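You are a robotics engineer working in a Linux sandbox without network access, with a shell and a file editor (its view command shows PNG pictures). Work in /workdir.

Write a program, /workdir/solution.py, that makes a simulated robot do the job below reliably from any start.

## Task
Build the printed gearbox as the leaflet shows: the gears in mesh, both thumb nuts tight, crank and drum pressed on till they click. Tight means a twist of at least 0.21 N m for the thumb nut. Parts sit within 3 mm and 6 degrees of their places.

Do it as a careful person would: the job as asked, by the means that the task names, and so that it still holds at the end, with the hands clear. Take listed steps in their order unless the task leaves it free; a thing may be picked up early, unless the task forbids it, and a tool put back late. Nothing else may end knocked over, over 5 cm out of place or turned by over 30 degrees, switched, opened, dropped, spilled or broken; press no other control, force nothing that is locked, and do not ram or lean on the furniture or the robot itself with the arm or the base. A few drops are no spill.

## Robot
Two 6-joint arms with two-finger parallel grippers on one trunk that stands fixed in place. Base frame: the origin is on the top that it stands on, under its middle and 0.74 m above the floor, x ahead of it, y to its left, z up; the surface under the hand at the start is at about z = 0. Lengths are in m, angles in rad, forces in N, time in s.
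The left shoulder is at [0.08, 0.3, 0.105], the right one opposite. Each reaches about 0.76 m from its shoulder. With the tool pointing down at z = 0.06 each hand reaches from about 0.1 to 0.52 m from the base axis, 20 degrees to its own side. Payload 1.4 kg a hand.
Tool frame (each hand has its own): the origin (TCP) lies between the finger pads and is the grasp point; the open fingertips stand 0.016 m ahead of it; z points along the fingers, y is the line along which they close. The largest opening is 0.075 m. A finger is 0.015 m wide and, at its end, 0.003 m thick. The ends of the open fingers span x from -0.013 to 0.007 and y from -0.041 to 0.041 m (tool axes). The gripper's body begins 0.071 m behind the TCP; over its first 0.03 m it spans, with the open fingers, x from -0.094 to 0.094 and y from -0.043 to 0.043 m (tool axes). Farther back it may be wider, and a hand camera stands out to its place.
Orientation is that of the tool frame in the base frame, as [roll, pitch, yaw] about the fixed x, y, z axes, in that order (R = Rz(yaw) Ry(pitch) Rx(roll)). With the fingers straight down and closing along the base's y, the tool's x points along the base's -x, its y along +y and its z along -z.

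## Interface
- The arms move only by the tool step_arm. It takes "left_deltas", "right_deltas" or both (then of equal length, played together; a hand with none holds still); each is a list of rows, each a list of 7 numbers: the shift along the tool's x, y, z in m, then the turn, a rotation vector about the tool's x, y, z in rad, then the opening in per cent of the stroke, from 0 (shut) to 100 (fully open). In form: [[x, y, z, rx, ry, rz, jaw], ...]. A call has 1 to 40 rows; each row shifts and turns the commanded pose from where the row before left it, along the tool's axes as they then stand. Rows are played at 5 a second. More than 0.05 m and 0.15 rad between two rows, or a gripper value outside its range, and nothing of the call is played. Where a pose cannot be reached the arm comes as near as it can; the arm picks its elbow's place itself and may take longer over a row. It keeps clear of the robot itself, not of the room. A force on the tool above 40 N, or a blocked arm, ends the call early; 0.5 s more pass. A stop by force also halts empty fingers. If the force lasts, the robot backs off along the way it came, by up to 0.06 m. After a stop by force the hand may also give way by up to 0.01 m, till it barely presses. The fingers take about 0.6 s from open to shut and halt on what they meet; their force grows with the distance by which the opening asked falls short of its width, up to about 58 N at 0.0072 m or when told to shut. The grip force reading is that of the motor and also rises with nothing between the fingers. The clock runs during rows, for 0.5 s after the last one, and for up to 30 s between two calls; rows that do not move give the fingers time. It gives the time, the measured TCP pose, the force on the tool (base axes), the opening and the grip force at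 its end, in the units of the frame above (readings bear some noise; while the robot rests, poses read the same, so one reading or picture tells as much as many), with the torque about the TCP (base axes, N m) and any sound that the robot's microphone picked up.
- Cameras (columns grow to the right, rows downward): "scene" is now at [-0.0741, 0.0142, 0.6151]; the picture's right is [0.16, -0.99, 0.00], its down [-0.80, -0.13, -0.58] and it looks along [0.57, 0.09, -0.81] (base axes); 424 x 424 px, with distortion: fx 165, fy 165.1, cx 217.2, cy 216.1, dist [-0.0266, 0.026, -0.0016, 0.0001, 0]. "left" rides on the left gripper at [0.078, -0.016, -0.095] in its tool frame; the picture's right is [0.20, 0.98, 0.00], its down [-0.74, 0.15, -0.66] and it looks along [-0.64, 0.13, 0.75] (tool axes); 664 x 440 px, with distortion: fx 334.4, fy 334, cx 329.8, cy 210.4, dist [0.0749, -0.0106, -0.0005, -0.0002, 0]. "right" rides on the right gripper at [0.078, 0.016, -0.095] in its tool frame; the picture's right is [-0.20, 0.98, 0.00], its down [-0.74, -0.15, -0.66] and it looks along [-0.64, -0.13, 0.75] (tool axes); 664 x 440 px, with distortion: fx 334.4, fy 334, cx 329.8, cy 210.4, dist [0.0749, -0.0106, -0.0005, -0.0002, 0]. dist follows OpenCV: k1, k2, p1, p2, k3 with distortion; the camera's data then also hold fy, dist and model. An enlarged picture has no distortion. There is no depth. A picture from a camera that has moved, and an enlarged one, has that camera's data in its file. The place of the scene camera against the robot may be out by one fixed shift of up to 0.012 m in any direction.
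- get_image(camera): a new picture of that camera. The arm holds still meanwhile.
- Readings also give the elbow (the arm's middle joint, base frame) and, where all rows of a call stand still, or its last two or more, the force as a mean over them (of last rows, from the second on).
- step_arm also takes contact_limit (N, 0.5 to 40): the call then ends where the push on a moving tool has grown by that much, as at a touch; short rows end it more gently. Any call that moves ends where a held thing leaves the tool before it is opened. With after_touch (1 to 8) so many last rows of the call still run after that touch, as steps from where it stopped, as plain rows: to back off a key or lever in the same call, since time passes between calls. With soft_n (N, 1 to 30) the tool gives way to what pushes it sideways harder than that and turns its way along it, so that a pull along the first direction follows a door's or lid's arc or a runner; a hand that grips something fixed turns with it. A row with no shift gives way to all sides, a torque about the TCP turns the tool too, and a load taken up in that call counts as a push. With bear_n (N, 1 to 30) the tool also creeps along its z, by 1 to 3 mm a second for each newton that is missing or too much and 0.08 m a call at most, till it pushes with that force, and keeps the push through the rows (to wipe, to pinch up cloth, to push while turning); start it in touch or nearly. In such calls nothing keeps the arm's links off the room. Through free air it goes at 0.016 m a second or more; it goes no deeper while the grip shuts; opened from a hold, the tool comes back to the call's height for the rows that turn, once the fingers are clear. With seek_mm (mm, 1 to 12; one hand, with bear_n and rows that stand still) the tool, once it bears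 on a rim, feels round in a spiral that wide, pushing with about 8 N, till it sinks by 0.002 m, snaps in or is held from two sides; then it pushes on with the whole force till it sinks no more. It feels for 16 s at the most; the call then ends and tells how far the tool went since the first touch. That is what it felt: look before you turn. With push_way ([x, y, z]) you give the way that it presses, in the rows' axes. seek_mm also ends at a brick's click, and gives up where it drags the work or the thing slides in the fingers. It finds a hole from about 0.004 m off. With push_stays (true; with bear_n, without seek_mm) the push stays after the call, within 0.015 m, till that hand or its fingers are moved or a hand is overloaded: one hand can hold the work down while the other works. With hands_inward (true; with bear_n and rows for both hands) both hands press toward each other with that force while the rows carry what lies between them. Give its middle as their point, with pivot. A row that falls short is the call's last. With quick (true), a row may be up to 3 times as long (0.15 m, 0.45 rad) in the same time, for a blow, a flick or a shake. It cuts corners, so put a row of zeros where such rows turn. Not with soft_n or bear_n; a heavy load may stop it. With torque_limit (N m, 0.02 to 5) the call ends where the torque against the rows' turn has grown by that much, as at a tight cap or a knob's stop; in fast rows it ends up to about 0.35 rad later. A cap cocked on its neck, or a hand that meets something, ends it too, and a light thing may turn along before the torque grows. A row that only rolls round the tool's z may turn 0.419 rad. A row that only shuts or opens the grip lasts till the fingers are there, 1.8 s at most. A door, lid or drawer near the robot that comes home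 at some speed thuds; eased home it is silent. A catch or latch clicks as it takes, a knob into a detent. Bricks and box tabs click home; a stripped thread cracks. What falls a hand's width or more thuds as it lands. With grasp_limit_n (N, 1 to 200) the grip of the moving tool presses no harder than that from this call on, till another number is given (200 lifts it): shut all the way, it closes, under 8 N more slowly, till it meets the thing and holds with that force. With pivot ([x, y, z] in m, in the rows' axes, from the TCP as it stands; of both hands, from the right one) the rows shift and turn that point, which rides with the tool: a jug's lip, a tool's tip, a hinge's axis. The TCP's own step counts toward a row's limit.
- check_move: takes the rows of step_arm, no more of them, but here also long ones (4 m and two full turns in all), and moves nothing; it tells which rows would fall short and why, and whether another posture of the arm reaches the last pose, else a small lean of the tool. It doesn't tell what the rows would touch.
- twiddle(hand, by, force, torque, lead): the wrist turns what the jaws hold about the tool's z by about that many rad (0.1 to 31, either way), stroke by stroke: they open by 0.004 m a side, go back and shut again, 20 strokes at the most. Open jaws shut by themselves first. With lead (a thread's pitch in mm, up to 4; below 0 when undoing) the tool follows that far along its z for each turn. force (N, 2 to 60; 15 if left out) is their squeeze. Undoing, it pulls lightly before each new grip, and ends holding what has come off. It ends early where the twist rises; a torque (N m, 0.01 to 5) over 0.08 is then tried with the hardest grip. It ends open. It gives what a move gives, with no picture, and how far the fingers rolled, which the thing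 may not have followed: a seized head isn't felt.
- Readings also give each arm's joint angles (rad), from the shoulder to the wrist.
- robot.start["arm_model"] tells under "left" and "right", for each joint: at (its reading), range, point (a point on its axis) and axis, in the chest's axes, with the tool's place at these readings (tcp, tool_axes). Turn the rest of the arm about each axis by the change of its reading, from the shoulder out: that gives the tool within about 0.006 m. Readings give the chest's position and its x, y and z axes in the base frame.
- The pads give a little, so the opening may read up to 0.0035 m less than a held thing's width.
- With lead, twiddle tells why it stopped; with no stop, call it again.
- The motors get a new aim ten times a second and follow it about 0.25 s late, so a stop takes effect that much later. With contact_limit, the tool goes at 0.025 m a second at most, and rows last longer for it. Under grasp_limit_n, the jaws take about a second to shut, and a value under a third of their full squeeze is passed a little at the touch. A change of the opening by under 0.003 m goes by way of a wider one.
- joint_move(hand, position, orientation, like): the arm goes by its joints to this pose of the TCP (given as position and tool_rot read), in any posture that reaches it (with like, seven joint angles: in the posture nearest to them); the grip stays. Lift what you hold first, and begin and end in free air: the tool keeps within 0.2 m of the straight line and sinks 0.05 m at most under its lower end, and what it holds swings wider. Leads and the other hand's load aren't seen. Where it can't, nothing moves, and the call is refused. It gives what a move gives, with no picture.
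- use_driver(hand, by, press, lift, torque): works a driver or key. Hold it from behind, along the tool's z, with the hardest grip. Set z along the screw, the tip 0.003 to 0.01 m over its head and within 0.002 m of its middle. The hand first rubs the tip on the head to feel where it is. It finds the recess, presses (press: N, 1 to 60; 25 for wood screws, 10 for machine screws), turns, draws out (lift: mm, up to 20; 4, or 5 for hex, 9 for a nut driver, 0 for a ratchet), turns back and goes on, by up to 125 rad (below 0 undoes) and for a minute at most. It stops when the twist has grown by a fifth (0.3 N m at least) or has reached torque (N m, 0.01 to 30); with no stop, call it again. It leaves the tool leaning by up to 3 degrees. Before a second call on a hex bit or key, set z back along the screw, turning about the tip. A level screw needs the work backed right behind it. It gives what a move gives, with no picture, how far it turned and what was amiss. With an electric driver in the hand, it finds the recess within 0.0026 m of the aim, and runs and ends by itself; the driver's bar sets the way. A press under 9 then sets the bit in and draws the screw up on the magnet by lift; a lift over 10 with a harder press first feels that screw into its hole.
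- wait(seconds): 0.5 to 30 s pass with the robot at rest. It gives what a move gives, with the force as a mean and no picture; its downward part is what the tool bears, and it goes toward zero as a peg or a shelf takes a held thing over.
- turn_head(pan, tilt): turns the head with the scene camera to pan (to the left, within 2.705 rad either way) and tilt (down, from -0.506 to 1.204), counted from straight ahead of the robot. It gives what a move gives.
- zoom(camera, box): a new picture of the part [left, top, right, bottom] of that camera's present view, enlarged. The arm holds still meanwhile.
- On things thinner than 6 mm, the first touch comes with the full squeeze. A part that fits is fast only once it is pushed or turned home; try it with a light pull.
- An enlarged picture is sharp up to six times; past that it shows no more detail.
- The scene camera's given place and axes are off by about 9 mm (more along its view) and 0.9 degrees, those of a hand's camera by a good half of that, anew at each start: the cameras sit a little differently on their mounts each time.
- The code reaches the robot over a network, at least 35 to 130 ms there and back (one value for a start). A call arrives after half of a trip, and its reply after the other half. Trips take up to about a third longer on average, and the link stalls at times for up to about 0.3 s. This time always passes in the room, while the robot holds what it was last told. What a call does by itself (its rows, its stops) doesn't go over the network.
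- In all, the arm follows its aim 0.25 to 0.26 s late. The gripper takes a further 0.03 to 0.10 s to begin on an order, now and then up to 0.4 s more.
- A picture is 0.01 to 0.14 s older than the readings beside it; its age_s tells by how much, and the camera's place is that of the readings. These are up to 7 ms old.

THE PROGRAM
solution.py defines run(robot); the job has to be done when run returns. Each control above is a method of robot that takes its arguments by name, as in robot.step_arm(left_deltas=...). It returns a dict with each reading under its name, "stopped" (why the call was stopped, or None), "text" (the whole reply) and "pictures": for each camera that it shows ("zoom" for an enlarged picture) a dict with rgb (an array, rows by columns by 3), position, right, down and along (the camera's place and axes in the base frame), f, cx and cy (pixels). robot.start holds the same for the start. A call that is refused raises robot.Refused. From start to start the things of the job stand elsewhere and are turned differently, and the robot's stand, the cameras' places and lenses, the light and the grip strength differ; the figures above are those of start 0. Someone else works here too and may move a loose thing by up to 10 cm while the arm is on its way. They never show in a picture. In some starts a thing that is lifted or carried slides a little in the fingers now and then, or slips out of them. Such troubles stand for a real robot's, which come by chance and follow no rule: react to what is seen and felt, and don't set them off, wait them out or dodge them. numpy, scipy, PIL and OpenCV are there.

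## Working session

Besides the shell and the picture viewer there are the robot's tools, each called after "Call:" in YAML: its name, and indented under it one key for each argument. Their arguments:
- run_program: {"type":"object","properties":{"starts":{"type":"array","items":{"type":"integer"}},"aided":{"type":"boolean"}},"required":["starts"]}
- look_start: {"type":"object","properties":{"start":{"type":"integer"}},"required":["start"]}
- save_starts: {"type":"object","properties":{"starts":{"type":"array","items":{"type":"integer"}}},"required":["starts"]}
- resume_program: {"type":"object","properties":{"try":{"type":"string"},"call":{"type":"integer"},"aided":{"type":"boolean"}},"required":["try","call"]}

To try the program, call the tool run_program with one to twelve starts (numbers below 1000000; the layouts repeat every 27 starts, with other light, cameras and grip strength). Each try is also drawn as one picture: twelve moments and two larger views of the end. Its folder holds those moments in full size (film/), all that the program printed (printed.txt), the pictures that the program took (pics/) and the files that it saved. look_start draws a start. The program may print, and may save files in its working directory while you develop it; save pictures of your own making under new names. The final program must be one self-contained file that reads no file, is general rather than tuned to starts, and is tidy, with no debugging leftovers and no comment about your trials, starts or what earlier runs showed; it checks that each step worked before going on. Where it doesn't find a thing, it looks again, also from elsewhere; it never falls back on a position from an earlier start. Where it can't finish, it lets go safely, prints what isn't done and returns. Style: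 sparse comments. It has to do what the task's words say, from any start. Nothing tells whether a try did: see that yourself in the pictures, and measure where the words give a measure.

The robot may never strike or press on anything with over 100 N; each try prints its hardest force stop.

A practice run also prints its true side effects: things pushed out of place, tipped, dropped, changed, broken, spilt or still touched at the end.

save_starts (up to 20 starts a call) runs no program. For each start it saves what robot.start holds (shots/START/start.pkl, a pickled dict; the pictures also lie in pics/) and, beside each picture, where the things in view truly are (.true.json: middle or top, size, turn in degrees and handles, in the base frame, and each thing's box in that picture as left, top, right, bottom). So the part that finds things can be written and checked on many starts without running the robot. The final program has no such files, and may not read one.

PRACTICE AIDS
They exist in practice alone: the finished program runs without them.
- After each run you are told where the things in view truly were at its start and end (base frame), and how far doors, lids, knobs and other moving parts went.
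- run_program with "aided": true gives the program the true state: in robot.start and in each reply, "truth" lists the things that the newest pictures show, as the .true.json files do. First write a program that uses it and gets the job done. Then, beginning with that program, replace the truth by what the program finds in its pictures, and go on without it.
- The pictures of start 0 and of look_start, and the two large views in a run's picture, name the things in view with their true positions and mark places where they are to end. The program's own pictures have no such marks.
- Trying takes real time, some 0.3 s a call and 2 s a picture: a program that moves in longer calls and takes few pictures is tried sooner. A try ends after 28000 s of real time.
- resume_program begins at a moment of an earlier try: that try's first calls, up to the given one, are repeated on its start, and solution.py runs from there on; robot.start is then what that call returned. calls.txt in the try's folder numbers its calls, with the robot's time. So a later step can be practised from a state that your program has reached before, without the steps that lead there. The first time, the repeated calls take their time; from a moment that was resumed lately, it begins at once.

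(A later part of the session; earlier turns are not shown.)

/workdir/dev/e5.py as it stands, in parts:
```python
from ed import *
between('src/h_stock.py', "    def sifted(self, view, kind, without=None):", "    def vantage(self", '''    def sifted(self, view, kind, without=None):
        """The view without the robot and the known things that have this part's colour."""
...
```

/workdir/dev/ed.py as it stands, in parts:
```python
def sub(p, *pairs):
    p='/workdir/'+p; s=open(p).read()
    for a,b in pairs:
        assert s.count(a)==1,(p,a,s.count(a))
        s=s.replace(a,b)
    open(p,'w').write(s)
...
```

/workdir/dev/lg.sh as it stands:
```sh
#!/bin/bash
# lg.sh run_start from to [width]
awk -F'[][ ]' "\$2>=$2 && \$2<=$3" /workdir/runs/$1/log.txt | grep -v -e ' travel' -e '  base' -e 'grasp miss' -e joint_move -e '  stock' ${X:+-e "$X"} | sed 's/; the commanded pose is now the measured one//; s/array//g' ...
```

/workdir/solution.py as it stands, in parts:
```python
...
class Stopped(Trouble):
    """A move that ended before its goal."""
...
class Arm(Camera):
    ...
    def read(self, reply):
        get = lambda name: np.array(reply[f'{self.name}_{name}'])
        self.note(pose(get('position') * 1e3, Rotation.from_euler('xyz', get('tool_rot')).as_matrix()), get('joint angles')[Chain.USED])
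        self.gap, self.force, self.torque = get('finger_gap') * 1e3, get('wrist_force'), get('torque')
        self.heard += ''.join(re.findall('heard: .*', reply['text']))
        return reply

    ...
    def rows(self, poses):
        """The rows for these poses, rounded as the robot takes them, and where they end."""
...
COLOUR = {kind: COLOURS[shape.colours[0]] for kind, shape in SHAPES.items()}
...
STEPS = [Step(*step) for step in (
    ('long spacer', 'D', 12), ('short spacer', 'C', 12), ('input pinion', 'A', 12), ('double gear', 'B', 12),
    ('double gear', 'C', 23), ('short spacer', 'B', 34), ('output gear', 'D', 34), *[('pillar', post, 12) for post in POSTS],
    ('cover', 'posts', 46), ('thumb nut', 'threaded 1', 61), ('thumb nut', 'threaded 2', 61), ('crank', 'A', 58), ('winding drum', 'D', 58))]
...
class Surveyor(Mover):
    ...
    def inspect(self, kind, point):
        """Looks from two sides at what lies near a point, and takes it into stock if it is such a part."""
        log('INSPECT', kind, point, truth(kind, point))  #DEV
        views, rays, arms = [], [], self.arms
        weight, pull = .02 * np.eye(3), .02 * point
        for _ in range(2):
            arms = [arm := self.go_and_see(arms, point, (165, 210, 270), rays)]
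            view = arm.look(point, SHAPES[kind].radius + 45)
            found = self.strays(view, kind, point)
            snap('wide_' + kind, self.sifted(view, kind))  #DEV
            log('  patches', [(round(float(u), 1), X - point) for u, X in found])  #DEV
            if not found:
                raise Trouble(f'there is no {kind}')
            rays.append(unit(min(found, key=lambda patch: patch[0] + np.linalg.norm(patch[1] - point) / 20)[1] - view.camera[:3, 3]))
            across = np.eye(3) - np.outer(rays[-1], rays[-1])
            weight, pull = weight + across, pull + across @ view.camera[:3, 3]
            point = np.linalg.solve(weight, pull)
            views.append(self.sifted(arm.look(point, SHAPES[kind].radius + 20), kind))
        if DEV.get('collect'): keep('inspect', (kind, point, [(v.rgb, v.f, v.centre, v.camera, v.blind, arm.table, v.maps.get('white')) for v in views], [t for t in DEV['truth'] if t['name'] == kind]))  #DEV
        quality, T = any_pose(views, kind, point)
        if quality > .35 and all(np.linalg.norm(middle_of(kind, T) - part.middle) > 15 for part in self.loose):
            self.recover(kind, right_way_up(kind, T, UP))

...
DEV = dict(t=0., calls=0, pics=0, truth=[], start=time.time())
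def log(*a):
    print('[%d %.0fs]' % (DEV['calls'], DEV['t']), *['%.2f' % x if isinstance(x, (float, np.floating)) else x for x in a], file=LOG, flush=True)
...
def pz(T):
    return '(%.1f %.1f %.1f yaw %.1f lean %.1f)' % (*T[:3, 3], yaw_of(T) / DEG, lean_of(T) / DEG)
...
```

```bash
cd /workdir/dev && cat ed.py && python3 - <<'E'
from ed import *
sub('h_stock', "if quality > .35 and all(", "if quality > (.5 if COLOUR[kind] == 'white' else .35) and all(")
E
cat > x19.py <<'E'
RNG = np.random.default_rng()
class Job(Job):
    drop = None
    def travel(self, arm, goal, then=()):
        if not (arm.held and arm.held.kind == self.drop): return super().travel(arm, goal, then)
        kind = arm.held.kind
        def play(poses, **options):
            del arm.play
            n = max(min(int(RNG.integers(6, 13)), len(poses) - 2), 1)
            rows, arm.command = arm.rows(poses[:n + 2])
            for r in rows[n:]: r[6] = min(100., (arm.gap + 8) / .75)
            arm.read(self.robot.step_arm(**{arm.name + '_deltas': rows}))
            self.drop = None
            log('DROPPED', kind, 'at', pz(arm.T))
            arm.play([arm.command]); arm.play([arm.command])
            raise Stopped('not dropped')
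        arm.play = play
        try: return super().travel(arm, goal, then)
        finally: arm.__dict__.pop('play', None)
    chosen = None
    def mount(self, step):
        DEV['collect'] = True
        if self.chosen is None:
            self.chosen = {int(RNG.integers(7, 11)), *map(int, RNG.choice([0, 1, 2, 3, 4, 5, 6, 11, 12, 13, 14, 15], 2, replace=False))}
            log('CHOSEN', [STEPS[i].kind for i in sorted(self.chosen)])
        if STEPS.index(step) in self.chosen:
            self.chosen.remove(STEPS.index(step)); self.drop = step.kind
        done = super().mount(step)
        if done: log('RECOVERED / mounted', step.kind)
        return done
E
cd .. && cat build.py && python3 build.py dev/x19.py && tail -5 solution.py
```

```text
def sub(p, *pairs):
    p='/workdir/'+p; s=open(p).read()
    for a,b in pairs:
        assert s.count(a)==1,(p,a,s.count(a))
        s=s.replace(a,b)
    open(p,'w').write(s)
def between(p, start, end, new):
    """replaces from start up to (not including) end; end None = to the end of the file"""
    p='/workdir/'+p; s=open(p).read(); assert s.count(start)==1,(p,start,s.count(start))
    i=s.index(start); j=len(s) if end is None else s.index(end,i+1)
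    open(p,'w').write(s[:i]+new+s[j:])
"""build.py [final | dev/file.py ...] -> solution.py"""
import sys, glob, re
src = ''.join(open(f).read() for f in sorted(glob.glob('/workdir/src/[a-y]_*.py')))
if sys.argv[1:] == ['final']:
    src = ''.join(l for l in src.splitlines(True) if not l.rstrip().endswith('#DEV'))
else:
    src += '\n\n' + open('/workdir/dev/z_dev.py').read() + ''.join('\n\n' + open(f).read() for f in sys.argv[1:])
open('/workdir/solution.py', 'w').write(src)
compile(src, 'solution.py', 'exec')
print(src.count('\n'), 'lines')
2238 lines
        if STEPS.index(step) in self.chosen:
            self.chosen.remove(STEPS.index(step)); self.drop = step.kind
        done = super().mount(step)
        if done: log('RECOVERED / mounted', step.kind)
        return doneTraceback (most recent call last):
  File "<stdin>", line 2, in <module>
  File "/workdir/dev/ed.py", line 2, in sub
    p='/workdir/'+p; s=open(p).read()
                       ~~~~^^^
FileNotFoundError: [Errno 2] No such file or directory: '/workdir/h_stock'
```

```bash
cd /workdir/dev && python3 - <<'E'
from ed import *
sub('src/h_stock.py', ("if quality > .35 and all(", "if quality > (.5 if COLOUR[kind] == 'white' else .35) and all("))
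E
cd .. && python3 build.py dev/x19.py
```

```text
2238 lines
```

Call:
run_program:
  starts: [57,63,68,70,59,61,54,66]
  aided: true

```text
start 57: the program ran to its end; ended at 1671 s after 986 calls; force stops 1, the hardest at 46 N; side effects: none; picture: runs/037_start57/film.png
truly, at the start (base frame, m): gearbox base middle [0.308, 0.159, 0.033], turned -98.0 degrees; pillar middle [0.32, -0.175, 0.017], turned -85.0 degrees; pillar middle [0.149, 0.27, 0.017], turned 113.0 degrees; pillar middle [0.244, -0.015, 0.017], turned 67.0 degrees; pillar middle [0.504, 0.141, 0.017], turned -30.0 degrees; short spacer middle [0.34, -0.033, 0.006], turned -106.0 degrees; short spacer middle [0.517, -0.156, 0.006], turned 152.0 degrees; long spacer middle [0.497, 0.219, 0.011], turned -109.0 degrees; double gear middle [0.244, 0.359, 0.011], turned 67.0 degrees; input pinion middle [0.319, 0.376, 0.028], turned 147.0 degrees; output gear middle [0.396, 0.449, 0.017], turned -91.0 degrees; gearbox cover middle [0.43, 0.135, 0.004], turned -90.0 degrees; thumb nut middle [0.289, -0.019, 0.007], turned 41.0 degrees; thumb nut middle [0.184, 0.051, 0.007], turned 39.0 degrees; crank middle [0.495, 0.307, 0.015], turned 109.0 degrees; winding drum middle [0.433, 0.375, 0.009], turned 92.0 degrees
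truly, at the end (base frame, m): gearbox base middle [0.3, 0.16, 0.033], turned -94.0 degrees; pillar middle [0.275, 0.057, 0.029], turned -33.0 degrees; pillar middle [0.29, 0.266, 0.029], turned 78.0 degrees; pillar middle [0.324, 0.264, 0.029], turned 45.0 degrees; double gear middle [0.298, 0.142, 0.034], turned 140.0 degrees; double gear middle [0.301, 0.179, 0.023], turned -62.0 degrees; input pinion middle [0.304, 0.218, 0.04], turned 90.0 degrees; output gear middle [0.295, 0.103, 0.051], turned -67.0 degrees; gearbox cover middle [0.3, 0.16, 0.05], turned 86.0 degrees; thumb nut middle [0.29, 0.266, 0.061], turned 29.0 degrees; thumb nut middle [0.309, 0.055, 0.061], turned -70.0 degrees; crank middle [0.303, 0.205, 0.073], turned -94.0 degrees; winding drum middle [0.295, 0.103, 0.067], turned 110.0 degrees; new hot end middle [0.305, -0.23, 0.007], turned -90.0 degrees; print head stand middle [0.315, -0.375, 0.026], turned -90.0 degrees; burnt hot end middle [0.435, -0.265, 0.007], turned -90.0 degrees
The gearbox is built.

start 63: the program ran to its end; ended at 1129 s after 675 calls; force stops 0; side effects: none; picture: runs/037_start63/film.png
truly, at the start (base frame, m): gearbox base middle [0.289, 0.114, 0.033], turned -97.0 degrees; pillar middle [0.095, 0.075, 0.017], turned -168.0 degrees; pillar middle [0.243, -0.097, 0.017], turned 173.0 degrees; pillar middle [0.391, 0.209, 0.017], turned -166.0 degrees; long spacer middle [0.098, 0.024, 0.011], turned 55.0 degrees; double gear middle [0.158, 0.314, 0.011], turned -28.0 degrees; double gear middle [0.173, 0.175, 0.011], turned 55.0 degrees; input pinion middle [0.153, 0.085, 0.028], turned -49.0 degrees; output gear middle [0.275, 0.402, 0.017], turned 53.0 degrees; gearbox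 cover middle [0.401, -0.067, 0.004], turned -91.0 degrees; thumb nut middle [0.149, -0.101, 0.007], turned -17.0 degrees; thumb nut middle [0.353, -0.266, 0.007], turned 169.0 degrees; crank middle [0.25, 0.327, 0.015], turned -28.0 degrees; winding drum middle [0.387, 0.341, 0.009], turned 127.0 degrees; burnt hot end middle [0.385, -0.315, 0.007], turned -90.0 degrees; cooling fan middle [0.395, -0.4, 0.005], turned -90.0 degrees
truly, at the end (base frame, m): 
Given up: there is no free way. Not done: pillar on threaded 2, cover on posts, thumb nut on threaded 1, thumb nut on threaded 2, crank on A, winding drum on D

start 68: the program ran to its end; ended at 1517 s after 860 calls; force stops 0; side effects: none; picture: runs/037_start68/film.png
truly, at the start (base frame, m): gearbox base middle [0.312, -0.032, 0.033], turned 82.0 degrees; pillar middle [0.23, -0.247, 0.017], turned -95.0 degrees; pillar middle [0.48, -0.239, 0.017], turned -13.0 degrees; pillar middle [0.375, -0.286, 0.017], turned -163.0 degrees; pillar middle [0.509, 0.034, 0.017], turned -132.0 degrees; short spacer middle [0.167, 0.025, 0.006], turned 55.0 degrees; short spacer middle [0.506, -0.082, 0.006], turned 155.0 degrees; long spacer middle [0.219, 0.082, 0.011], turned -172.0 degrees; double gear middle [0.132, -0.129, 0.011], turned 161.0 degrees; double gear middle [0.428, 0.377, 0.011], turned -105.0 degrees; output gear middle [0.36, 0.174, 0.017], turned 102.0 degrees; gearbox cover middle [0.441, 0.078, 0.004], turned -90.0 degrees; thumb nut middle [0.209, -0.146, 0.007], turned -85.0 degrees; thumb nut middle [0.354, -0.222, 0.007], turned 17.0 degrees; crank middle [0.354, 0.347, 0.015], turned -36.0 degrees; winding drum middle [0.186, 0.141, 0.009], turned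 -171.0 degrees
truly, at the end (base frame, m): gearbox base middle [0.313, -0.032, 0.033], turned 82.0 degrees; pillar middle [0.282, -0.134, 0.029], turned 64.0 degrees; pillar middle [0.31, 0.074, 0.029], turned -178.0 degrees; double gear middle [0.31, -0.051, 0.023], turned -98.0 degrees; double gear middle [0.316, -0.014, 0.034], turned -170.0 degrees; input pinion middle [0.305, -0.089, 0.04], turned -164.0 degrees; output gear middle [0.321, 0.024, 0.051], turned 46.0 degrees; gearbox cover middle [0.314, -0.032, 0.05], turned -98.0 degrees; thumb nut middle [0.31, 0.074, 0.061], turned 161.0 degrees; thumb nut middle [0.316, -0.138, 0.061], turned 66.0 degrees; crank middle [0.307, -0.077, 0.073], turned 82.0 degrees; winding drum middle [0.321, 0.024, 0.067], turned -149.0 degrees; new hot end middle [0.305, -0.33, 0.007], turned -90.0 degrees; print head stand middle [0.315, -0.475, 0.026], turned -90.0 degrees; burnt hot end middle [0.435, -0.365, 0.007], turned -90.0 degrees; cooling fan middle [0.445, -0.45, 0.005], turned -90.0 degrees
The gearbox is built.

start 70: the program ran to its end; ended at 1888 s after 970 calls; force stops 0; side effects: none; picture: runs/037_start70/film.png
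truly, at the start (base frame, m): gearbox base middle [0.338, 0.229, 0.033], turned -91.0 degrees; pillar middle [0.19, 0.199, 0.017], turned -113.0 degrees; pillar middle [0.43, 0.016, 0.017], turned -116.0 degrees; pillar middle [0.302, 0.061, 0.017], turned -129.0 degrees; pillar middle [0.258, 0.109, 0.017], turned 92.0 degrees; short spacer middle [0.351, 0.057, 0.006], turned -107.0 degrees; short spacer middle [0.072, 0.034, 0.006], turned -128.0 degrees; long spacer middle [0.178, 0.243, 0.011], turned -27.0 degrees; double gear middle [0.394, 0.542, 0.011], turned -35.0 degrees; input pinion middle [0.496, 0.208, 0.028], turned 111.0 degrees; output gear middle [0.332, 0.419, 0.017], turned -12.0 degrees; gearbox cover middle [0.43, 0.235, 0.004], turned -90.0 degrees; thumb nut middle [0.344, -0.01, 0.007], turned -24.0 degrees; thumb nut middle [0.496, 0.113, 0.007], turned 51.0 degrees; crank middle [0.153, 0.594, 0.015], turned -58.0 degrees; winding drum middle [0.483, 0.466, 0.009], turned -176.0 degrees
truly, at the end (base frame, m): gearbox base middle [0.338, 0.229, 0.033], turned -91.0 degrees; pillar middle [0.19, 0.199, 0.017], turned -113.0 degrees; pillar middle [0.43, 0.016, 0.017], turned -116.0 degrees; pillar middle [0.302, 0.061, 0.017], turned -129.0 degrees; pillar middle [0.258, 0.109, 0.017], turned 92.0 degrees; short spacer middle [0.0, 0.056, 0.006], turned -131.0 degrees; long spacer middle [0.337, 0.172, 0.023], turned 158.0 degrees; double gear middle [0.338, 0.21, 0.034], turned -76.0 degrees; double gear middle [0.339, 0.247, 0.023], turned -85.0 degrees; input pinion middle [0.339, 0.286, 0.04], turned 77.0 degrees; output gear middle [0.332, 0.419, 0.017], turned -12.0 degrees; gearbox cover middle [0.43, 0.235, 0.004], turned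 -90.0 degrees; thumb nut middle [0.344, -0.01, 0.007], turned -24.0 degrees; thumb nut middle [0.496, 0.113, 0.007], turned 51.0 degrees; crank middle [0.153, 0.594, 0.015], turned -58.0 degrees; winding drum middle [0.483, 0.466, 0.009], turned -176.0 degrees
Given up: no short spacer is in reach. Not done: short spacer on B, output gear on D, pillar on threaded 1, pillar on plain 1, pillar on plain 2, pillar on threaded 2, cover on posts, thumb nut on threaded 1, thumb nut on threaded 2, crank on A, winding drum on D

start 59: the program ran to its end; ended at 1549 s after 894 calls; force stops 0; side effects: none; picture: runs/037_start59/film.png
truly, at the start (base frame, m): gearbox base middle [0.286, 0.081, 0.033], turned -88.0 degrees; pillar middle [0.479, -0.109, 0.017], turned -140.0 degrees; pillar middle [0.251, -0.148, 0.017], turned 178.0 degrees; pillar middle [0.434, -0.12, 0.017], turned 170.0 degrees; pillar middle [0.12, -0.046, 0.017], turned 57.0 degrees; short spacer middle [0.291, -0.098, 0.006], turned 24.0 degrees; short spacer middle [0.399, -0.204, 0.006], turned -74.0 degrees; long spacer middle [0.368, -0.096, 0.011], turned -22.0 degrees; double gear middle [0.382, 0.448, 0.011], turned -175.0 degrees; double gear middle [0.122, 0.081, 0.011], turned 145.0 degrees; output gear middle [0.366, 0.346, 0.017], turned 25.0 degrees; gearbox cover middle [0.409, 0.12, 0.004], turned -77.0 degrees; thumb nut middle [0.502, -0.067, 0.007], turned 86.0 degrees; thumb nut middle [0.082, -0.113, 0.007], turned 166.0 degrees; winding drum middle [0.445, 0.327, 0.009], turned 35.0 degrees; burnt hot end middle [0.385, -0.315, 0.007], turned -90.0 degrees
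truly, at the end (base frame, m): gearbox base middle [0.287, 0.081, 0.033], turned -88.0 degrees; pillar middle [0.274, -0.025, 0.029], turned -116.0 degrees; pillar middle [0.265, 0.186, 0.029], turned -153.0 degrees; double gear middle [0.287, 0.062, 0.034], turned 41.0 degrees; double gear middle [0.286, 0.1, 0.023], turned 122.0 degrees; input pinion middle [0.284, 0.138, 0.04], turned 174.0 degrees; output gear middle [0.289, 0.024, 0.051], turned -8.0 degrees; gearbox cover middle [0.286, 0.081, 0.05], turned 92.0 degrees; thumb nut middle [0.308, -0.023, 0.061], turned 61.0 degrees; thumb nut middle [0.266, 0.185, 0.061], turned 126.0 degrees; crank middle [0.285, 0.126, 0.073], turned -88.0 degrees; winding drum middle [0.289, 0.024, 0.067], turned -28.0 degrees; new hot end middle [0.255, -0.28, 0.007], turned -90.0 degrees; print head stand middle [0.265, -0.425, 0.026], turned -90.0 degrees; burnt hot end middle [0.385, -0.315, 0.007], turned -90.0 degrees; cooling fan middle [0.395, -0.4, 0.005], turned -90.0 degrees
The gearbox is built.

start 61: the program ran to its end; ended at 1410 s after 801 calls; force stops 0; side effects: none; picture: runs/037_start61/film.png
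truly, at the start (base frame, m): gearbox base middle [0.334, 0.058, 0.033], turned -88.0 degrees; pillar middle [0.164, -0.028, 0.017], turned 106.0 degrees; pillar middle [0.191, -0.132, 0.017], turned 108.0 degrees; pillar middle [0.387, -0.307, 0.017], turned -79.0 degrees; pillar middle [0.422, -0.288, 0.017], turned 174.0 degrees; short spacer middle [0.446, -0.241, 0.006], turned 68.0 degrees; short spacer middle [0.505, -0.15, 0.006], turned -2.0 degrees; long spacer middle [0.443, -0.104, 0.011], turned -162.0 degrees; double gear middle [0.215, 0.123, 0.011], turned -81.0 degrees; double gear middle [0.281, 0.256, 0.011], turned 166.0 degrees; input pinion middle [0.201, 0.048, 0.028], turned 120.0 degrees; output gear middle [0.427, 0.251, 0.017], turned -172.0 degrees; gearbox cover middle [0.456, 0.061, 0.004], turned -94.0 degrees; thumb nut middle [0.234, -0.161, 0.007], turned 0.0 degrees; thumb nut middle [0.376, -0.135, 0.007], turned -57.0 degrees; crank middle [0.357, 0.249, 0.015], turned -119.0 degrees
truly, at the end (base frame, m): gearbox base middle [0.337, 0.058, 0.033], turned -87.0 degrees; pillar middle [0.314, 0.161, 0.029], turned 123.0 degrees; pillar middle [0.326, -0.048, 0.029], turned -123.0 degrees; double gear middle [0.336, 0.077, 0.023], turned 39.0 degrees; double gear middle [0.338, 0.039, 0.034], turned 120.0 degrees; input pinion middle [0.333, 0.115, 0.04], turned 165.0 degrees; output gear middle [0.34, 0.001, 0.051], turned -82.0 degrees; gearbox cover middle [0.337, 0.057, 0.05], turned -87.0 degrees; thumb nut middle [0.314, 0.162, 0.061], turned 17.0 degrees; thumb nut middle [0.36, -0.046, 0.061], turned -48.0 degrees; crank middle [0.334, 0.103, 0.073], turned -88.0 degrees; winding drum middle [0.34, 0.001, 0.067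], turned 102.0 degrees; new hot end middle [0.305, -0.33, 0.007], turned -90.0 degrees; print head stand middle [0.315, -0.475, 0.026], turned -90.0 degrees; burnt hot end middle [0.435, -0.365, 0.007], turned -90.0 degrees
The gearbox is built.

start 54: the program ran to its end; ended at 286 s after 175 calls; force stops 0; side effects: none; picture: runs/037_start54/film.png
truly, at the start (base frame, m): gearbox base middle [0.308, 0.067, 0.033], turned -85.0 degrees; pillar middle [0.174, -0.022, 0.017], turned 95.0 degrees; pillar middle [0.492, -0.255, 0.017], turned 125.0 degrees; pillar middle [0.276, -0.111, 0.017], turned -2.0 degrees; pillar middle [0.343, -0.207, 0.017], turned 146.0 degrees; short spacer middle [0.208, -0.254, 0.006], turned 43.0 degrees; long spacer middle [0.387, -0.148, 0.011], turned 50.0 degrees; double gear middle [0.205, 0.237, 0.011], turned -8.0 degrees; double gear middle [0.098, 0.067, 0.011], turned 64.0 degrees; output gear middle [0.227, 0.329, 0.017], turned -158.0 degrees; gearbox cover middle [0.43, 0.08, 0.004], turned 81.0 degrees; thumb nut middle [0.568, -0.228, 0.007], turned 61.0 degrees; thumb nut middle [0.523, -0.107, 0.007], turned -130.0 degrees; crank middle [0.281, 0.263, 0.015], turned 4.0 degrees; winding drum middle [0.414, 0.249, 0.009], turned 68.0 degrees; burnt hot end middle [0.435, -0.365, 0.007], turned -90.0 degrees
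truly, at the end (base frame, m): gearbox base middle [0.308, 0.067, 0.033], turned -85.0 degrees; pillar middle [0.174, -0.022, 0.017], turned 95.0 degrees; pillar middle [0.492, -0.255, 0.017], turned 125.0 degrees; pillar middle [0.276, -0.111, 0.017], turned -2.0 degrees; pillar middle [0.343, -0.207, 0.017], turned 146.0 degrees; short spacer middle [0.31, 0.048, 0.018], turned 105.0 degrees; long spacer middle [0.313, 0.01, 0.023], turned 58.0 degrees; double gear middle [0.205, 0.237, 0.011], turned -8.0 degrees; double gear middle [0.098, 0.067, 0.011], turned 64.0 degrees; input pinion middle [0.148, 0.334, 0.028], turned 12.0 degrees; output gear middle [0.227, 0.329, 0.017], turned -158.0 degrees; gearbox cover middle [0.43, 0.08, 0.004], turned 81.0 degrees; thumb nut middle [0.568, -0.228, 0.007], turned 61.0 degrees; thumb nut middle [0.523, -0.107, 0.007], turned -130.0 degrees; crank middle [0.281, 0.263, 0.015], turned 4.0 degrees; winding drum middle [0.414, 0.249, 0.009], turned 68.0 degrees
Given up: there is no free way. Not done: input pinion on A, double gear on B, double gear on C, short spacer on B, output gear on D, pillar on threaded 1, pillar on plain 1, pillar on plain 2, pillar on threaded 2, cover on posts, thumb nut on threaded 1, thumb nut on threaded 2, crank on A, winding drum on D

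start 66: the program ran to its end; ended at 386 s after 229 calls; force stops 0; side effects: none; picture: runs/037_start66/film.png
truly, at the start (base frame, m): gearbox base middle [0.227, 0.069, 0.033], turned 166.0 degrees; pillar middle [0.227, -0.204, 0.017], turned -35.0 degrees; pillar middle [0.189, -0.186, 0.017], turned 172.0 degrees; pillar middle [0.387, -0.217, 0.017], turned 0.0 degrees; pillar middle [0.261, -0.079, 0.017], turned -87.0 degrees; short spacer middle [0.491, 0.084, 0.006], turned 179.0 degrees; long spacer middle [0.179, -0.115, 0.011], turned 155.0 degrees; double gear middle [0.307, 0.223, 0.011], turned -75.0 degrees; double gear middle [0.383, 0.335, 0.011], turned -89.0 degrees; input pinion middle [0.26, 0.385, 0.028], turned -89.0 degrees; output gear middle [0.392, 0.214, 0.017], turned 106.0 degrees; gearbox cover middle [0.42, 0.027, 0.004], turned -85.0 degrees; thumb nut middle [0.289, -0.154, 0.007], turned 150.0 degrees; thumb nut middle [0.307, -0.055, 0.007], turned 140.0 degrees; crank middle [0.168, 0.217, 0.015], turned 127.0 degrees; winding drum middle [0.486, 0.272, 0.009], turned -25.0 degrees
truly, at the end (base frame, m): gearbox base middle [0.227, 0.069, 0.033], turned 166.0 degrees; pillar middle [0.227, -0.204, 0.017], turned -35.0 degrees; pillar middle [0.189, -0.186, 0.017], turned 172.0 degrees; pillar middle [0.387, -0.217, 0.017], turned 0.0 degrees; pillar middle [0.261, -0.079, 0.017], turned -87.0 degrees; short spacer middle [0.5, 0.006, 0.006], turned 39.0 degrees; short spacer middle [0.209, 0.074, 0.018], turned -138.0 degrees; long spacer middle [0.171, 0.083, 0.023], turned 160.0 degrees; double gear middle [0.263, 0.104, 0.023], turned -89.0 degrees; double gear middle [0.383, 0.335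, 0.011], turned -89.0 degrees; input pinion middle [0.282, 0.056, 0.04], turned 177.0 degrees; output gear middle [0.392, 0.214, 0.017], turned 106.0 degrees; gearbox cover middle [0.42, 0.027, 0.004], turned -85.0 degrees; thumb nut middle [0.289, -0.154, 0.007], turned 150.0 degrees; thumb nut middle [0.307, -0.055, 0.007], turned 140.0 degrees; crank middle [0.168, 0.217, 0.015], turned 127.0 degrees
Given up: it found no way there; nothing moved. Not done: double gear on B, double gear on C, short spacer on B, output gear on D, pillar on threaded 1, pillar on plain 1, pillar on plain 2, pillar on threaded 2, cover on posts, thumb nut on threaded 1, thumb nut on threaded 2, crank on A, winding drum on D
The hands are not clear: it found no way there; nothing moved.
```

```bash
cd /workdir; echo ==54; dev/lg.sh 037_start54 100 175 190 | tail -50
```

```text
==54
[146 163s] STEP input pinion A left cost 81.12 tilt -20.00 (16, 26, 0.0) (145.8 339.4 0.0 yaw 10.8 lean 0.0)  
[147 163s]   check 17 left hand would fall short: row 14, 15, 16, 17 (row 14: the arm would meet the robot's body; short by 0.007 m and 0.035 rad; no clear posture reaches the last pose from
[148 163s]   check 17 left hand would fall short: row 15, 16, 17 (row 15: the arm would meet the robot's body; short by 0.007 m and 0.035 rad; no clear posture reaches the last pose from her
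[148 163s] TROUBLE NoWay('there is no free way') 
[148 163s] STEP input pinion A left cost 83.01 tilt -10.00 (16, 26, 0.0) (145.8 339.4 0.0 yaw 10.8 lean 0.0)  
[149 163s]   check 17 left hand would fall short: row 14, 15, 16, 17 (row 14: the arm would meet the robot's body; short by 0.007 m and 0.035 rad; no clear posture reaches the last pose from
[150 163s]   check 17 left hand would fall short: row 15, 16, 17 (row 15: the arm would meet the robot's body; short by 0.007 m and 0.035 rad; no clear posture reaches the last pose from her
[150 163s] TROUBLE NoWay('there is no free way') 
[150 163s] STEP input pinion A left cost 83.39 tilt -32.00 (16, 26, 0.0) (145.8 339.4 0.0 yaw 10.8 lean 0.0)  
[151 163s]   check 17 left hand would fall short: row 14, 15, 16, 17 (row 14: the arm would meet the robot's body; short by 0.006 m and 0.052 rad; no clear posture reaches the last pose from
[152 163s]   check 17 left hand would fall short: row 15, 16, 17 (row 15: the arm would meet the robot's body; short by 0.006 m and 0.052 rad; no clear posture reaches the last pose from her
[152 163s] TROUBLE NoWay('there is no free way') 
[152 163s] STEP input pinion A left cost 87.03 tilt -10.00 (16, 26, 0.0) (145.8 339.4 0.0 yaw 10.8 lean 0.0)  
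[153 163s]   check 17 left hand would fall short: row 14, 15, 16, 17 (row 14: the arm would meet the robot's body; short by 0.007 m and 0.035 rad; no clear posture reaches the last pose from
[154 163s]   check 17 left hand would fall short: row 15, 16, 17 (row 15: the arm would meet the robot's body; short by 0.007 m and 0.035 rad; no clear posture reaches the last pose from her
[154 163s] TROUBLE NoWay('there is no free way') 
[154 163s] STEP input pinion A left cost 87.41 tilt -32.00 (16, 26, 0.0) (145.8 339.4 0.0 yaw 10.8 lean 0.0)  
[155 163s]   check 17 left hand would fall short: row 14, 15, 16, 17 (row 14: the arm would meet the robot's body; short by 0.006 m and 0.052 rad; no clear posture reaches the last pose from
[156 163s]   check 17 left hand would fall short: row 15, 16, 17 (row 15: the arm would meet the robot's body; short by 0.006 m and 0.052 rad; no clear posture reaches the last pose from her
[156 163s] TROUBLE NoWay('there is no free way') 
[156 163s] STEP input pinion A left cost 89.43 tilt -20.00 (16, 26, 0.0) (145.8 339.4 0.0 yaw 10.8 lean 0.0)  
[157 163s]   check 17 left hand would fall short: row 14, 15, 16, 17 (row 14: the arm would meet the robot's body; short by 0.007 m and 0.035 rad; no clear posture reaches the last pose from
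[158 163s]   check 17 left hand would fall short: row 15, 16, 17 (row 15: the arm would meet the robot's body; short by 0.007 m and 0.035 rad; no clear posture reaches the last pose from her
[158 163s] TROUBLE NoWay('there is no free way') 
[158 163s] STEP input pinion A left cost 92.25 tilt -10.00 (16, 26, 0.0) (145.8 339.4 0.0 yaw 10.8 lean 0.0)  
[159 163s]   check 17 left hand would fall short: row 14, 15, 16, 17 (row 14: the arm would meet the robot's body; short by 0.007 m and 0.035 rad; no clear posture reaches the last pose from
[160 163s]   check 17 left hand would fall short: row 15, 16, 17 (row 15: the arm would meet the robot's body; short by 0.007 m and 0.035 rad; no clear posture reaches the last pose from her
[160 163s] TROUBLE NoWay('there is no free way') 
[160 163s] STEP input pinion A left cost 92.40 tilt -32.00 (16, 26, 0.0) (145.8 339.4 0.0 yaw 10.8 lean 0.0)  
[161 163s]   check 17 left hand would fall short: row 14, 15, 16, 17 (row 14: the arm would meet the robot's body; short by 0.006 m and 0.052 rad; no clear posture reaches the last pose from
[162 163s]   check 17 left hand would fall short: row 15, 16, 17 (row 15: the arm would meet the robot's body; short by 0.006 m and 0.052 rad; no clear posture reaches the last pose from her
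[162 163s] TROUBLE NoWay('there is no free way') 
[162 163s] STEP input pinion A left cost 95.59 tilt -20.00 (16, 26, 0.0) (145.8 339.4 0.0 yaw 10.8 lean 0.0)  
[163 163s]   check 17 left hand would fall short: row 14, 15, 16, 17 (row 14: the arm would meet the robot's body; short by 0.007 m and 0.035 rad; no clear posture reaches the last pose from
[164 163s]   check 17 left hand would fall short: row 15, 16, 17 (row 15: the arm would meet the robot's body; short by 0.007 m and 0.035 rad; no clear posture reaches the last pose from her
[164 163s] TROUBLE NoWay('there is no free way') 
[164 163s] STEP input pinion A left cost 97.36 tilt -32.00 (16, 26, 0.0) (145.8 339.4 0.0 yaw 10.8 lean 0.0)  
[165 163s]   check 17 left hand would fall short: row 14, 15, 16, 17 (row 14: the arm would meet the robot's body; short by 0.006 m and 0.052 rad; no clear posture reaches the last pose from
[166 163s]   check 17 left hand would fall short: row 15, 16, 17 (row 15: the arm would meet the robot's body; short by 0.006 m and 0.052 rad; no clear posture reaches the last pose from her
[166 163s] TROUBLE NoWay('there is no free way') 
[166 163s] STEP input pinion A left cost 97.50 tilt -10.00 (16, 26, 0.0) (145.8 339.4 0.0 yaw 10.8 lean 0.0)  
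[167 163s]   check 17 left hand would fall short: row 14, 15, 16, 17 (row 14: the arm would meet the robot's body; short by 0.007 m and 0.035 rad; no clear posture reaches the last pose from
[168 163s]   check 17 left hand would fall short: row 15, 16, 17 (row 15: the arm would meet the robot's body; short by 0.007 m and 0.035 rad; no clear posture reaches the last pose from her
[168 163s] TROUBLE NoWay('there is no free way') 
[168 163s] STEP input pinion A left cost 101.39 tilt -32.00 (16, 26, 0.0) (145.8 339.4 0.0 yaw 10.8 lean 0.0)  
[169 163s]   check 17 left hand would fall short: row 14, 15, 16, 17 (row 14: the arm would meet the robot's body; short by 0.006 m and 0.052 rad; no clear posture reaches the last pose from
[170 163s]   check 17 left hand would fall short: row 15, 16, 17 (row 15: the arm would meet the robot's body; short by 0.006 m and 0.052 rad; no clear posture reaches the last pose from her
[170 163s] TROUBLE NoWay('there is no free way') 
[174 286s] FAILED real 545.51
[175 286s] truth [{'name': 'gearbox base', 'centre': [0.308, 0.067, 0.033], 'size': [0.25, 0.09, 0.066], 'yaw': -85.0, 'tilt': 0, 'foot_top_z': [0.0, 0.066]}, {'name': 'pillar', 'centre': [0
```

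```bash
cd /workdir && echo ==66; dev/lg.sh 037_start66 150 229 190 | head -60
```

```text
==66
[150 279s]   lower 11.50 height 11.10 [ 0.1 -0.4 11.1] F [-0.5 -0.6  1.5]
[151 281s]   lower -2.50 height 0.03 [ 0.1 -0.  -0.6] F [-3.1 -5.2  9.8]
[155 284s]   seated input pinion share 0.75 n 107 off [ 0.  -0.2 -1.2  0.3  0.1  0.2] yawsd 0.26 truth [282.  56.  40.] err [-11.6  -2.1   0.6] yaw 177.0 tilt 0
[155 284s] RECOVERED / mounted input pinion
[155 284s] STEP double gear B left cost 1.36 tilt 8.00 (28.3, 12.5, 0) (297.7 222.8 0.0 yaw -11.7 lean 0.0)  
[158 292s]   sight double gear score 0.91 share 0.93 moved [-3.9  1.6 -2.5] (293.8 224.4 -2.5 yaw -11.4 lean 0.5) truth [307. 223.  11.] err [-13.2   1.4  -2.5] yaw -75.0 tilt 0
[160 294s]   sight double gear score 0.91 share 0.90 moved [-1.4  0.4  0.6] (292.9 224.7 -1.6 yaw -11.4 lean 0.6) truth [307. 223.  11.] err [-14.    1.6  -1.6] yaw -75.0 tilt 0
[162 298s]   gap 27.30 of 28.30
[165 303s]    < step_arm {} None heard: thud
[165 303s] DROPPED double gear at (236.6 66.7 100.9 yaw 160.8 lean 172.0)
[167 305s] TROUBLE Dropped('the double gear slipped out of the fingers') 
[181 310s] INSPECT double gear [259.3 104.6  11. ] truth [263. 104.  23.] err [ -3.7   0.6 -12. ] yaw -89.0 tilt 0
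[184 340s]   patches [(0.5, ([-7.1, -3. ,  0. ]))]
[188 347s]   patches [(0.6, ([-0. , -0.6,  0. ]))]
[189 347s]   twins [(0, 276, 11.0), (0, 249, 10.6), (179, 180, -0.9), (179, 178, -1.2)]
[189 347s]   any double gear 0.94 [0.95, 0.96] (251.5 103.0 10.8 yaw 154.0 lean 0.5) rivals [(0.94, 0), (0.93, 179), (0.93, 0), (0.93, 179), (0.94, 179), (0.94, 0), (0.93, 0), (0.2, 12), (0.
[189 347s] INSPECT pillar [ 15. 233.  15.] truth [261. -79.  17.] err [-246.  312.   -2.] yaw -87.0 tilt 0
[192 370s]   patches [(0.3, ([-89. ,   4.8,   0. ]))]
[194 370s]   check 20 left hand would fall short: row 8 (row 8: the arm would meet the robot's body; short by 0.013 m and 0.035 rad; another posture of the arm reaches the last pose)
[197 373s]   patches [(0.2, ([47.7, 12.5,  0. ]))]
[198 373s]   any pillar 0.35 [0.41, 0.62] (-43.2 254.2 74.4 yaw -91.0 lean 91.7) rivals [(0.35, 91), (0.12, 46), (-0.04, 43), (0.19, 71), (0.12, 60), (0.12, 41), (-0.06, 61), (0.13, 53), (0.
[198 373s] INSPECT pillar [276.6  74.7  20. ] truth [261. -79.  17.] err [ 15.6 153.7   3. ] yaw -87.0 tilt 0
[199 373s]   check 25 left hand would fall short: row 13, 14, 15, 16, 17, 18, 19, 20, 21, 22, 23, 24, 25 (row 13: the arm would meet the robot's body; short by 0.115 m and 0.157 rad; another
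[201 383s]    < step_arm {} None left hand out of reach, approached as far as the arm can: row 11 (row 11: the arm would meet the robot's body; short by 0.035 m and 0.07 rad)
[201 383s] INSPECT pillar [-21.9  39.4  15. ] truth [261. -79.  17.] err [-282.9  118.4   -2. ] yaw -87.0 tilt 0
[201 383s] TROUBLE Refused('it found no way there; nothing moved') Traceback (most recent call last):
[201 383s] FAILED real 572.15
[202 383s] truth [{'name': 'gearbox base', 'centre': [0.227, 0.069, 0.033], 'size': [0.25, 0.09, 0.066], 'yaw': 166.0, 'tilt': 0, 'foot_top_z': [0.0, 0.066]}, {'name': 'pillar', 'centre': [0
```

```bash
cd /workdir && echo ==54; dev/lg.sh 037_start54 0 146 170 | grep -v "lower\|over\|gap\|seated\|true" | head -40; grep -n "stock input" runs/037_start54/log.txt; echo; grep -A45 "^\[199 " runs/037_start66/log.txt | cut -c1-260 | head -40
```

```text
==54
[12 7s] base from afar (302.1 67.2 0.0 yaw -85.5 lean 0.0) truth [308.  67.  33.] yaw -85.0 tilt 0
[32 55s] search for ['input pinion']
[35 86s] CHOSEN ['double gear', 'double gear', 'pillar']
[35 86s] STEP long spacer D right cost 1.28 tilt 8.00 (16, 8, 0.0) (387.5 -149.3 0.0 yaw -0.1 lean 0.0)  
[40 96s]   sight long spacer score 0.87 share 0.81 moved [-1.9  4.6 -1.9] (385.6 -144.6 -1.9 yaw -0.7 lean 0.4) truth [ 387. -148.   11.] err [-1.4  3.4 -1.9] yaw 50.0 ti
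[42 97s]   sight long spacer score 0.89 share 0.76 moved [-0.4 -0.1 -0.1] (386.0 -146.1 -1.4 yaw 2.1 lean 0.4) truth [ 387. -148.   11.] err [-0.9  2.  -1.4] yaw 50.0 til
[48 106s]   held long spacer share 0.95 n 63 support 0.48 moved [-0.1 -0.3 -0.1 -0.5 -0.2  1.2] lean 0.47 truth [311.   8.  65.] err [0.7 0.3 0.6] yaw 58.0 tilt 0
[62 122s] RECOVERED / mounted long spacer
[62 122s] STEP short spacer C right cost 2.40 tilt 8.00 (16, 2, 0.0) (207.7 -255.6 0.0 yaw -1.8 lean 0.0)  
[65 128s]   sight short spacer score 0.89 share 1.00 moved [ 3.8  2.6 -0.3] (211.5 -253.0 -0.3 yaw -3.8 lean 0.6) truth [ 208. -254.    6.] err [ 3.4  1.  -0.8] yaw 43.0 
[67 130s]   sight short spacer score 0.91 share 1.00 moved [-1.   0.3  0.3] (210.5 -252.7 0.2 yaw -4.9 lean 0.4) truth [ 208. -254.    6.] err [ 2.5  1.3 -0.3] yaw 43.0 t
[76 142s]   held short spacer share 1.00 n 78 support 0.47 moved [-0.8 -0.4 -0.7 -0.3  0.1  0.5] lean 0.61 truth [306.  49.  73.] err [2.3 0.  0.6] yaw 105.0 tilt 1
[88 155s] RECOVERED / mounted short spacer
[88 155s] STEP input pinion A left cost 24.96 tilt -20.00 (16, 26, 0.0) (145.8 339.4 0.0 yaw 10.8 lean 0.0)  
[91 163s]   check 17 left hand would fall short: row 14, 15, 16, 17 (row 14: the arm would meet the robot's body; short by 0.007 m and 0.035 rad; no clear posture reaches
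[92 163s]   check 17 left hand would fall short: row 15, 16, 17 (row 15: the arm would meet the robot's body; short by 0.007 m and 0.035 rad; no clear posture reaches the
[92 163s] TROUBLE NoWay('there is no free way') 
[92 163s] STEP input pinion A left cost 28.96 tilt -20.00 (16, 26, 0.0) (145.8 339.4 0.0 yaw 10.8 lean 0.0)  
[93 163s]   check 17 left hand would fall short: row 14, 15, 16, 17 (row 14: the arm would meet the robot's body; short by 0.007 m and 0.035 rad; no clear posture reaches
[94 163s]   check 17 left hand would fall short: row 15, 16, 17 (row 15: the arm would meet the robot's body; short by 0.007 m and 0.035 rad; no clear posture reaches the
[94 163s] TROUBLE NoWay('there is no free way') 
[94 163s] STEP input pinion A left cost 31.47 tilt -32.00 (16, 26, 0.0) (145.8 339.4 0.0 yaw 10.8 lean 0.0)  
[95 163s]   check 17 left hand would fall short: row 14, 15, 16, 17 (row 14: the arm would meet the robot's body; short by 0.006 m and 0.052 rad; no clear posture reaches
[96 163s]   check 17 left hand would fall short: row 15, 16, 17 (row 15: the arm would meet the robot's body; short by 0.006 m and 0.052 rad; no clear posture reaches the
[96 163s] TROUBLE NoWay('there is no free way') 
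[96 163s] STEP input pinion A left cost 33.92 tilt -20.00 (16, 26, 0.0) (145.8 339.4 0.0 yaw 10.8 lean 0.0)  
[97 163s]   check 17 left hand would fall short: row 14, 15, 16, 17 (row 14: the arm would meet the robot's body; short by 0.007 m and 0.035 rad; no clear posture reaches
[98 163s]   check 17 left hand would fall short: row 15, 16, 17 (row 15: the arm would meet the robot's body; short by 0.007 m and 0.035 rad; no clear posture reaches the
[98 163s] TROUBLE NoWay('there is no free way') 
[98 163s] STEP input pinion A left cost 36.43 tilt -32.00 (16, 26, 0.0) (145.8 339.4 0.0 yaw 10.8 lean 0.0)  
[99 163s]   check 17 left hand would fall short: row 14, 15, 16, 17 (row 14: the arm would meet the robot's body; short by 0.006 m and 0.052 rad; no clear posture reaches
[100 163s]   check 17 left hand would fall short: row 15, 16, 17 (row 15: the arm would meet the robot's body; short by 0.006 m and 0.052 rad; no clear posture reaches th
[100 163s] TROUBLE NoWay('there is no free way') 
[100 163s] STEP input pinion A left cost 38.88 tilt -20.00 (16, 26, 0.0) (145.8 339.4 0.0 yaw 10.8 lean 0.0)  
[101 163s]   check 17 left hand would fall short: row 14, 15, 16, 17 (row 14: the arm would meet the robot's body; short by 0.007 m and 0.035 rad; no clear posture reache
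[102 163s]   check 17 left hand would fall short: row 15, 16, 17 (row 15: the arm would meet the robot's body; short by 0.007 m and 0.035 rad; no clear posture reaches th
[102 163s] TROUBLE NoWay('there is no free way') 
[102 163s] STEP input pinion A left cost 41.40 tilt -32.00 (16, 26, 0.0) (145.8 339.4 0.0 yaw 10.8 lean 0.0)  
[103 163s]   check 17 left hand would fall short: row 14, 15, 16, 17 (row 14: the arm would meet the robot's body; short by 0.006 m and 0.052 rad; no clear posture reache
[104 163s]   check 17 left hand would fall short: row 15, 16, 17 (row 15: the arm would meet the robot's body; short by 0.006 m and 0.052 rad; no clear posture reaches th
33:[35 86s]   stock input pinion 0.75 (145.8 339.4 0.0 yaw 10.8 lean 0.0) truth [148. 334.  28.] err [-2.2  5.4  0. ] yaw 12.0 tilt 0

[199 373s]   check 25 left hand would fall short: row 13, 14, 15, 16, 17, 18, 19, 20, 21, 22, 23, 24, 25 (row 13: the arm would meet the robot's body; short by 0.115 m and 0.157 rad; another posture of the arm reaches the 
[200 373s]   travel left stops 5 lack 16.11
[201 383s]    < step_arm {} None left hand out of reach, approached as far as the arm can: row 11 (row 11: the arm would meet the robot's body; short by 0.035 m and 0.07 rad)
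[201 383s] INSPECT pillar [-21.9  39.4  15. ] truth [261. -79.  17.] err [-282.9  118.4   -2. ] yaw -87.0 tilt 0
[201 383s] TROUBLE Refused('it found no way there; nothing moved') Traceback (most recent call last):
  File "solution.py", line 1307, in persist
    if attempt(*arguments) is not False:
       ~~~~~~~^^^^^^^^^^^^
  File "solution.py", line 2236, in mount
    done = super().mount(step)
  File "solution.py", line 2096, in mount
    self.survey()
    ~~~~~~~~~~~^^
  File "solution.py", line 1469, in survey
    self.take_stock(views[1:], before)
    ~~~~~~~~~~~~~~~^^^^^^^^^^^^^^^^^^^
  File "solution.py", line 1505, in take_stock
    self.inspect_cover(point) if kind == 'cover' else self.inspect(kind, point)
                                                      ~~~~~~~~~~~~^^^^^^^^^^^^^
  File "solution.py", line 1561, in inspect
    arms = [arm := self.go_and_see(arms, point, (165, 210, 270), rays)]
                   ~~~~~~~~~~~~~~~^^^^^^^^^^^^^^^^^^^^^^^^^^^^^^^^^^^^
  File "solution.py", line 1552, in go_and_see
    self.travel(arm, T)
    ~~~~~~~~~~~^^^^^^^^
  File "solution.py", line 2213, in travel
    if not (arm.held and arm.held.kind == self.drop): return super().travel(arm, goal, then)
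                                                             ~~~~~~~~~~~~~~^^^^^^^^^^^^^^^^^
  File "solution.py", line 1361, in travel
    arm.regain()
    ~~~~~~~~~~^^
  File "solution.py", line 840, in regain
    self.read(self.robot.joint_move(hand=self.name, position=list(map(float, self.command[:3, 3] / 1e3)), like=list(map(float, angles)),
              ~~~~~~~~~~~~~~~~~~~~~^^^^^^^^^^^^^^^^^^^^^^^^^^^^^^^^^^^^^^^^^^^^^^^^^^^^^^^^^^^^^^^^^^^^^^^^^^^^^^^^^^^^^^^^^^^^^^^^^^^^^
                                    orientation=list(map(float, Rotation.from_matrix(self.command[:3, :3]).as_euler('xyz')))))
                                    ^^^^^^^^^^^^^^^^^^^^^^^^^^^^^^^^^^^^^^^^^^^^^^^^^^^^^^^^^^^^^^^^^^^^^^^^^^^^^^^^^^^^^^^^^
  File "solution.py", line 2172, in call
    r = getattr(s.robot, name)(**kw)
```

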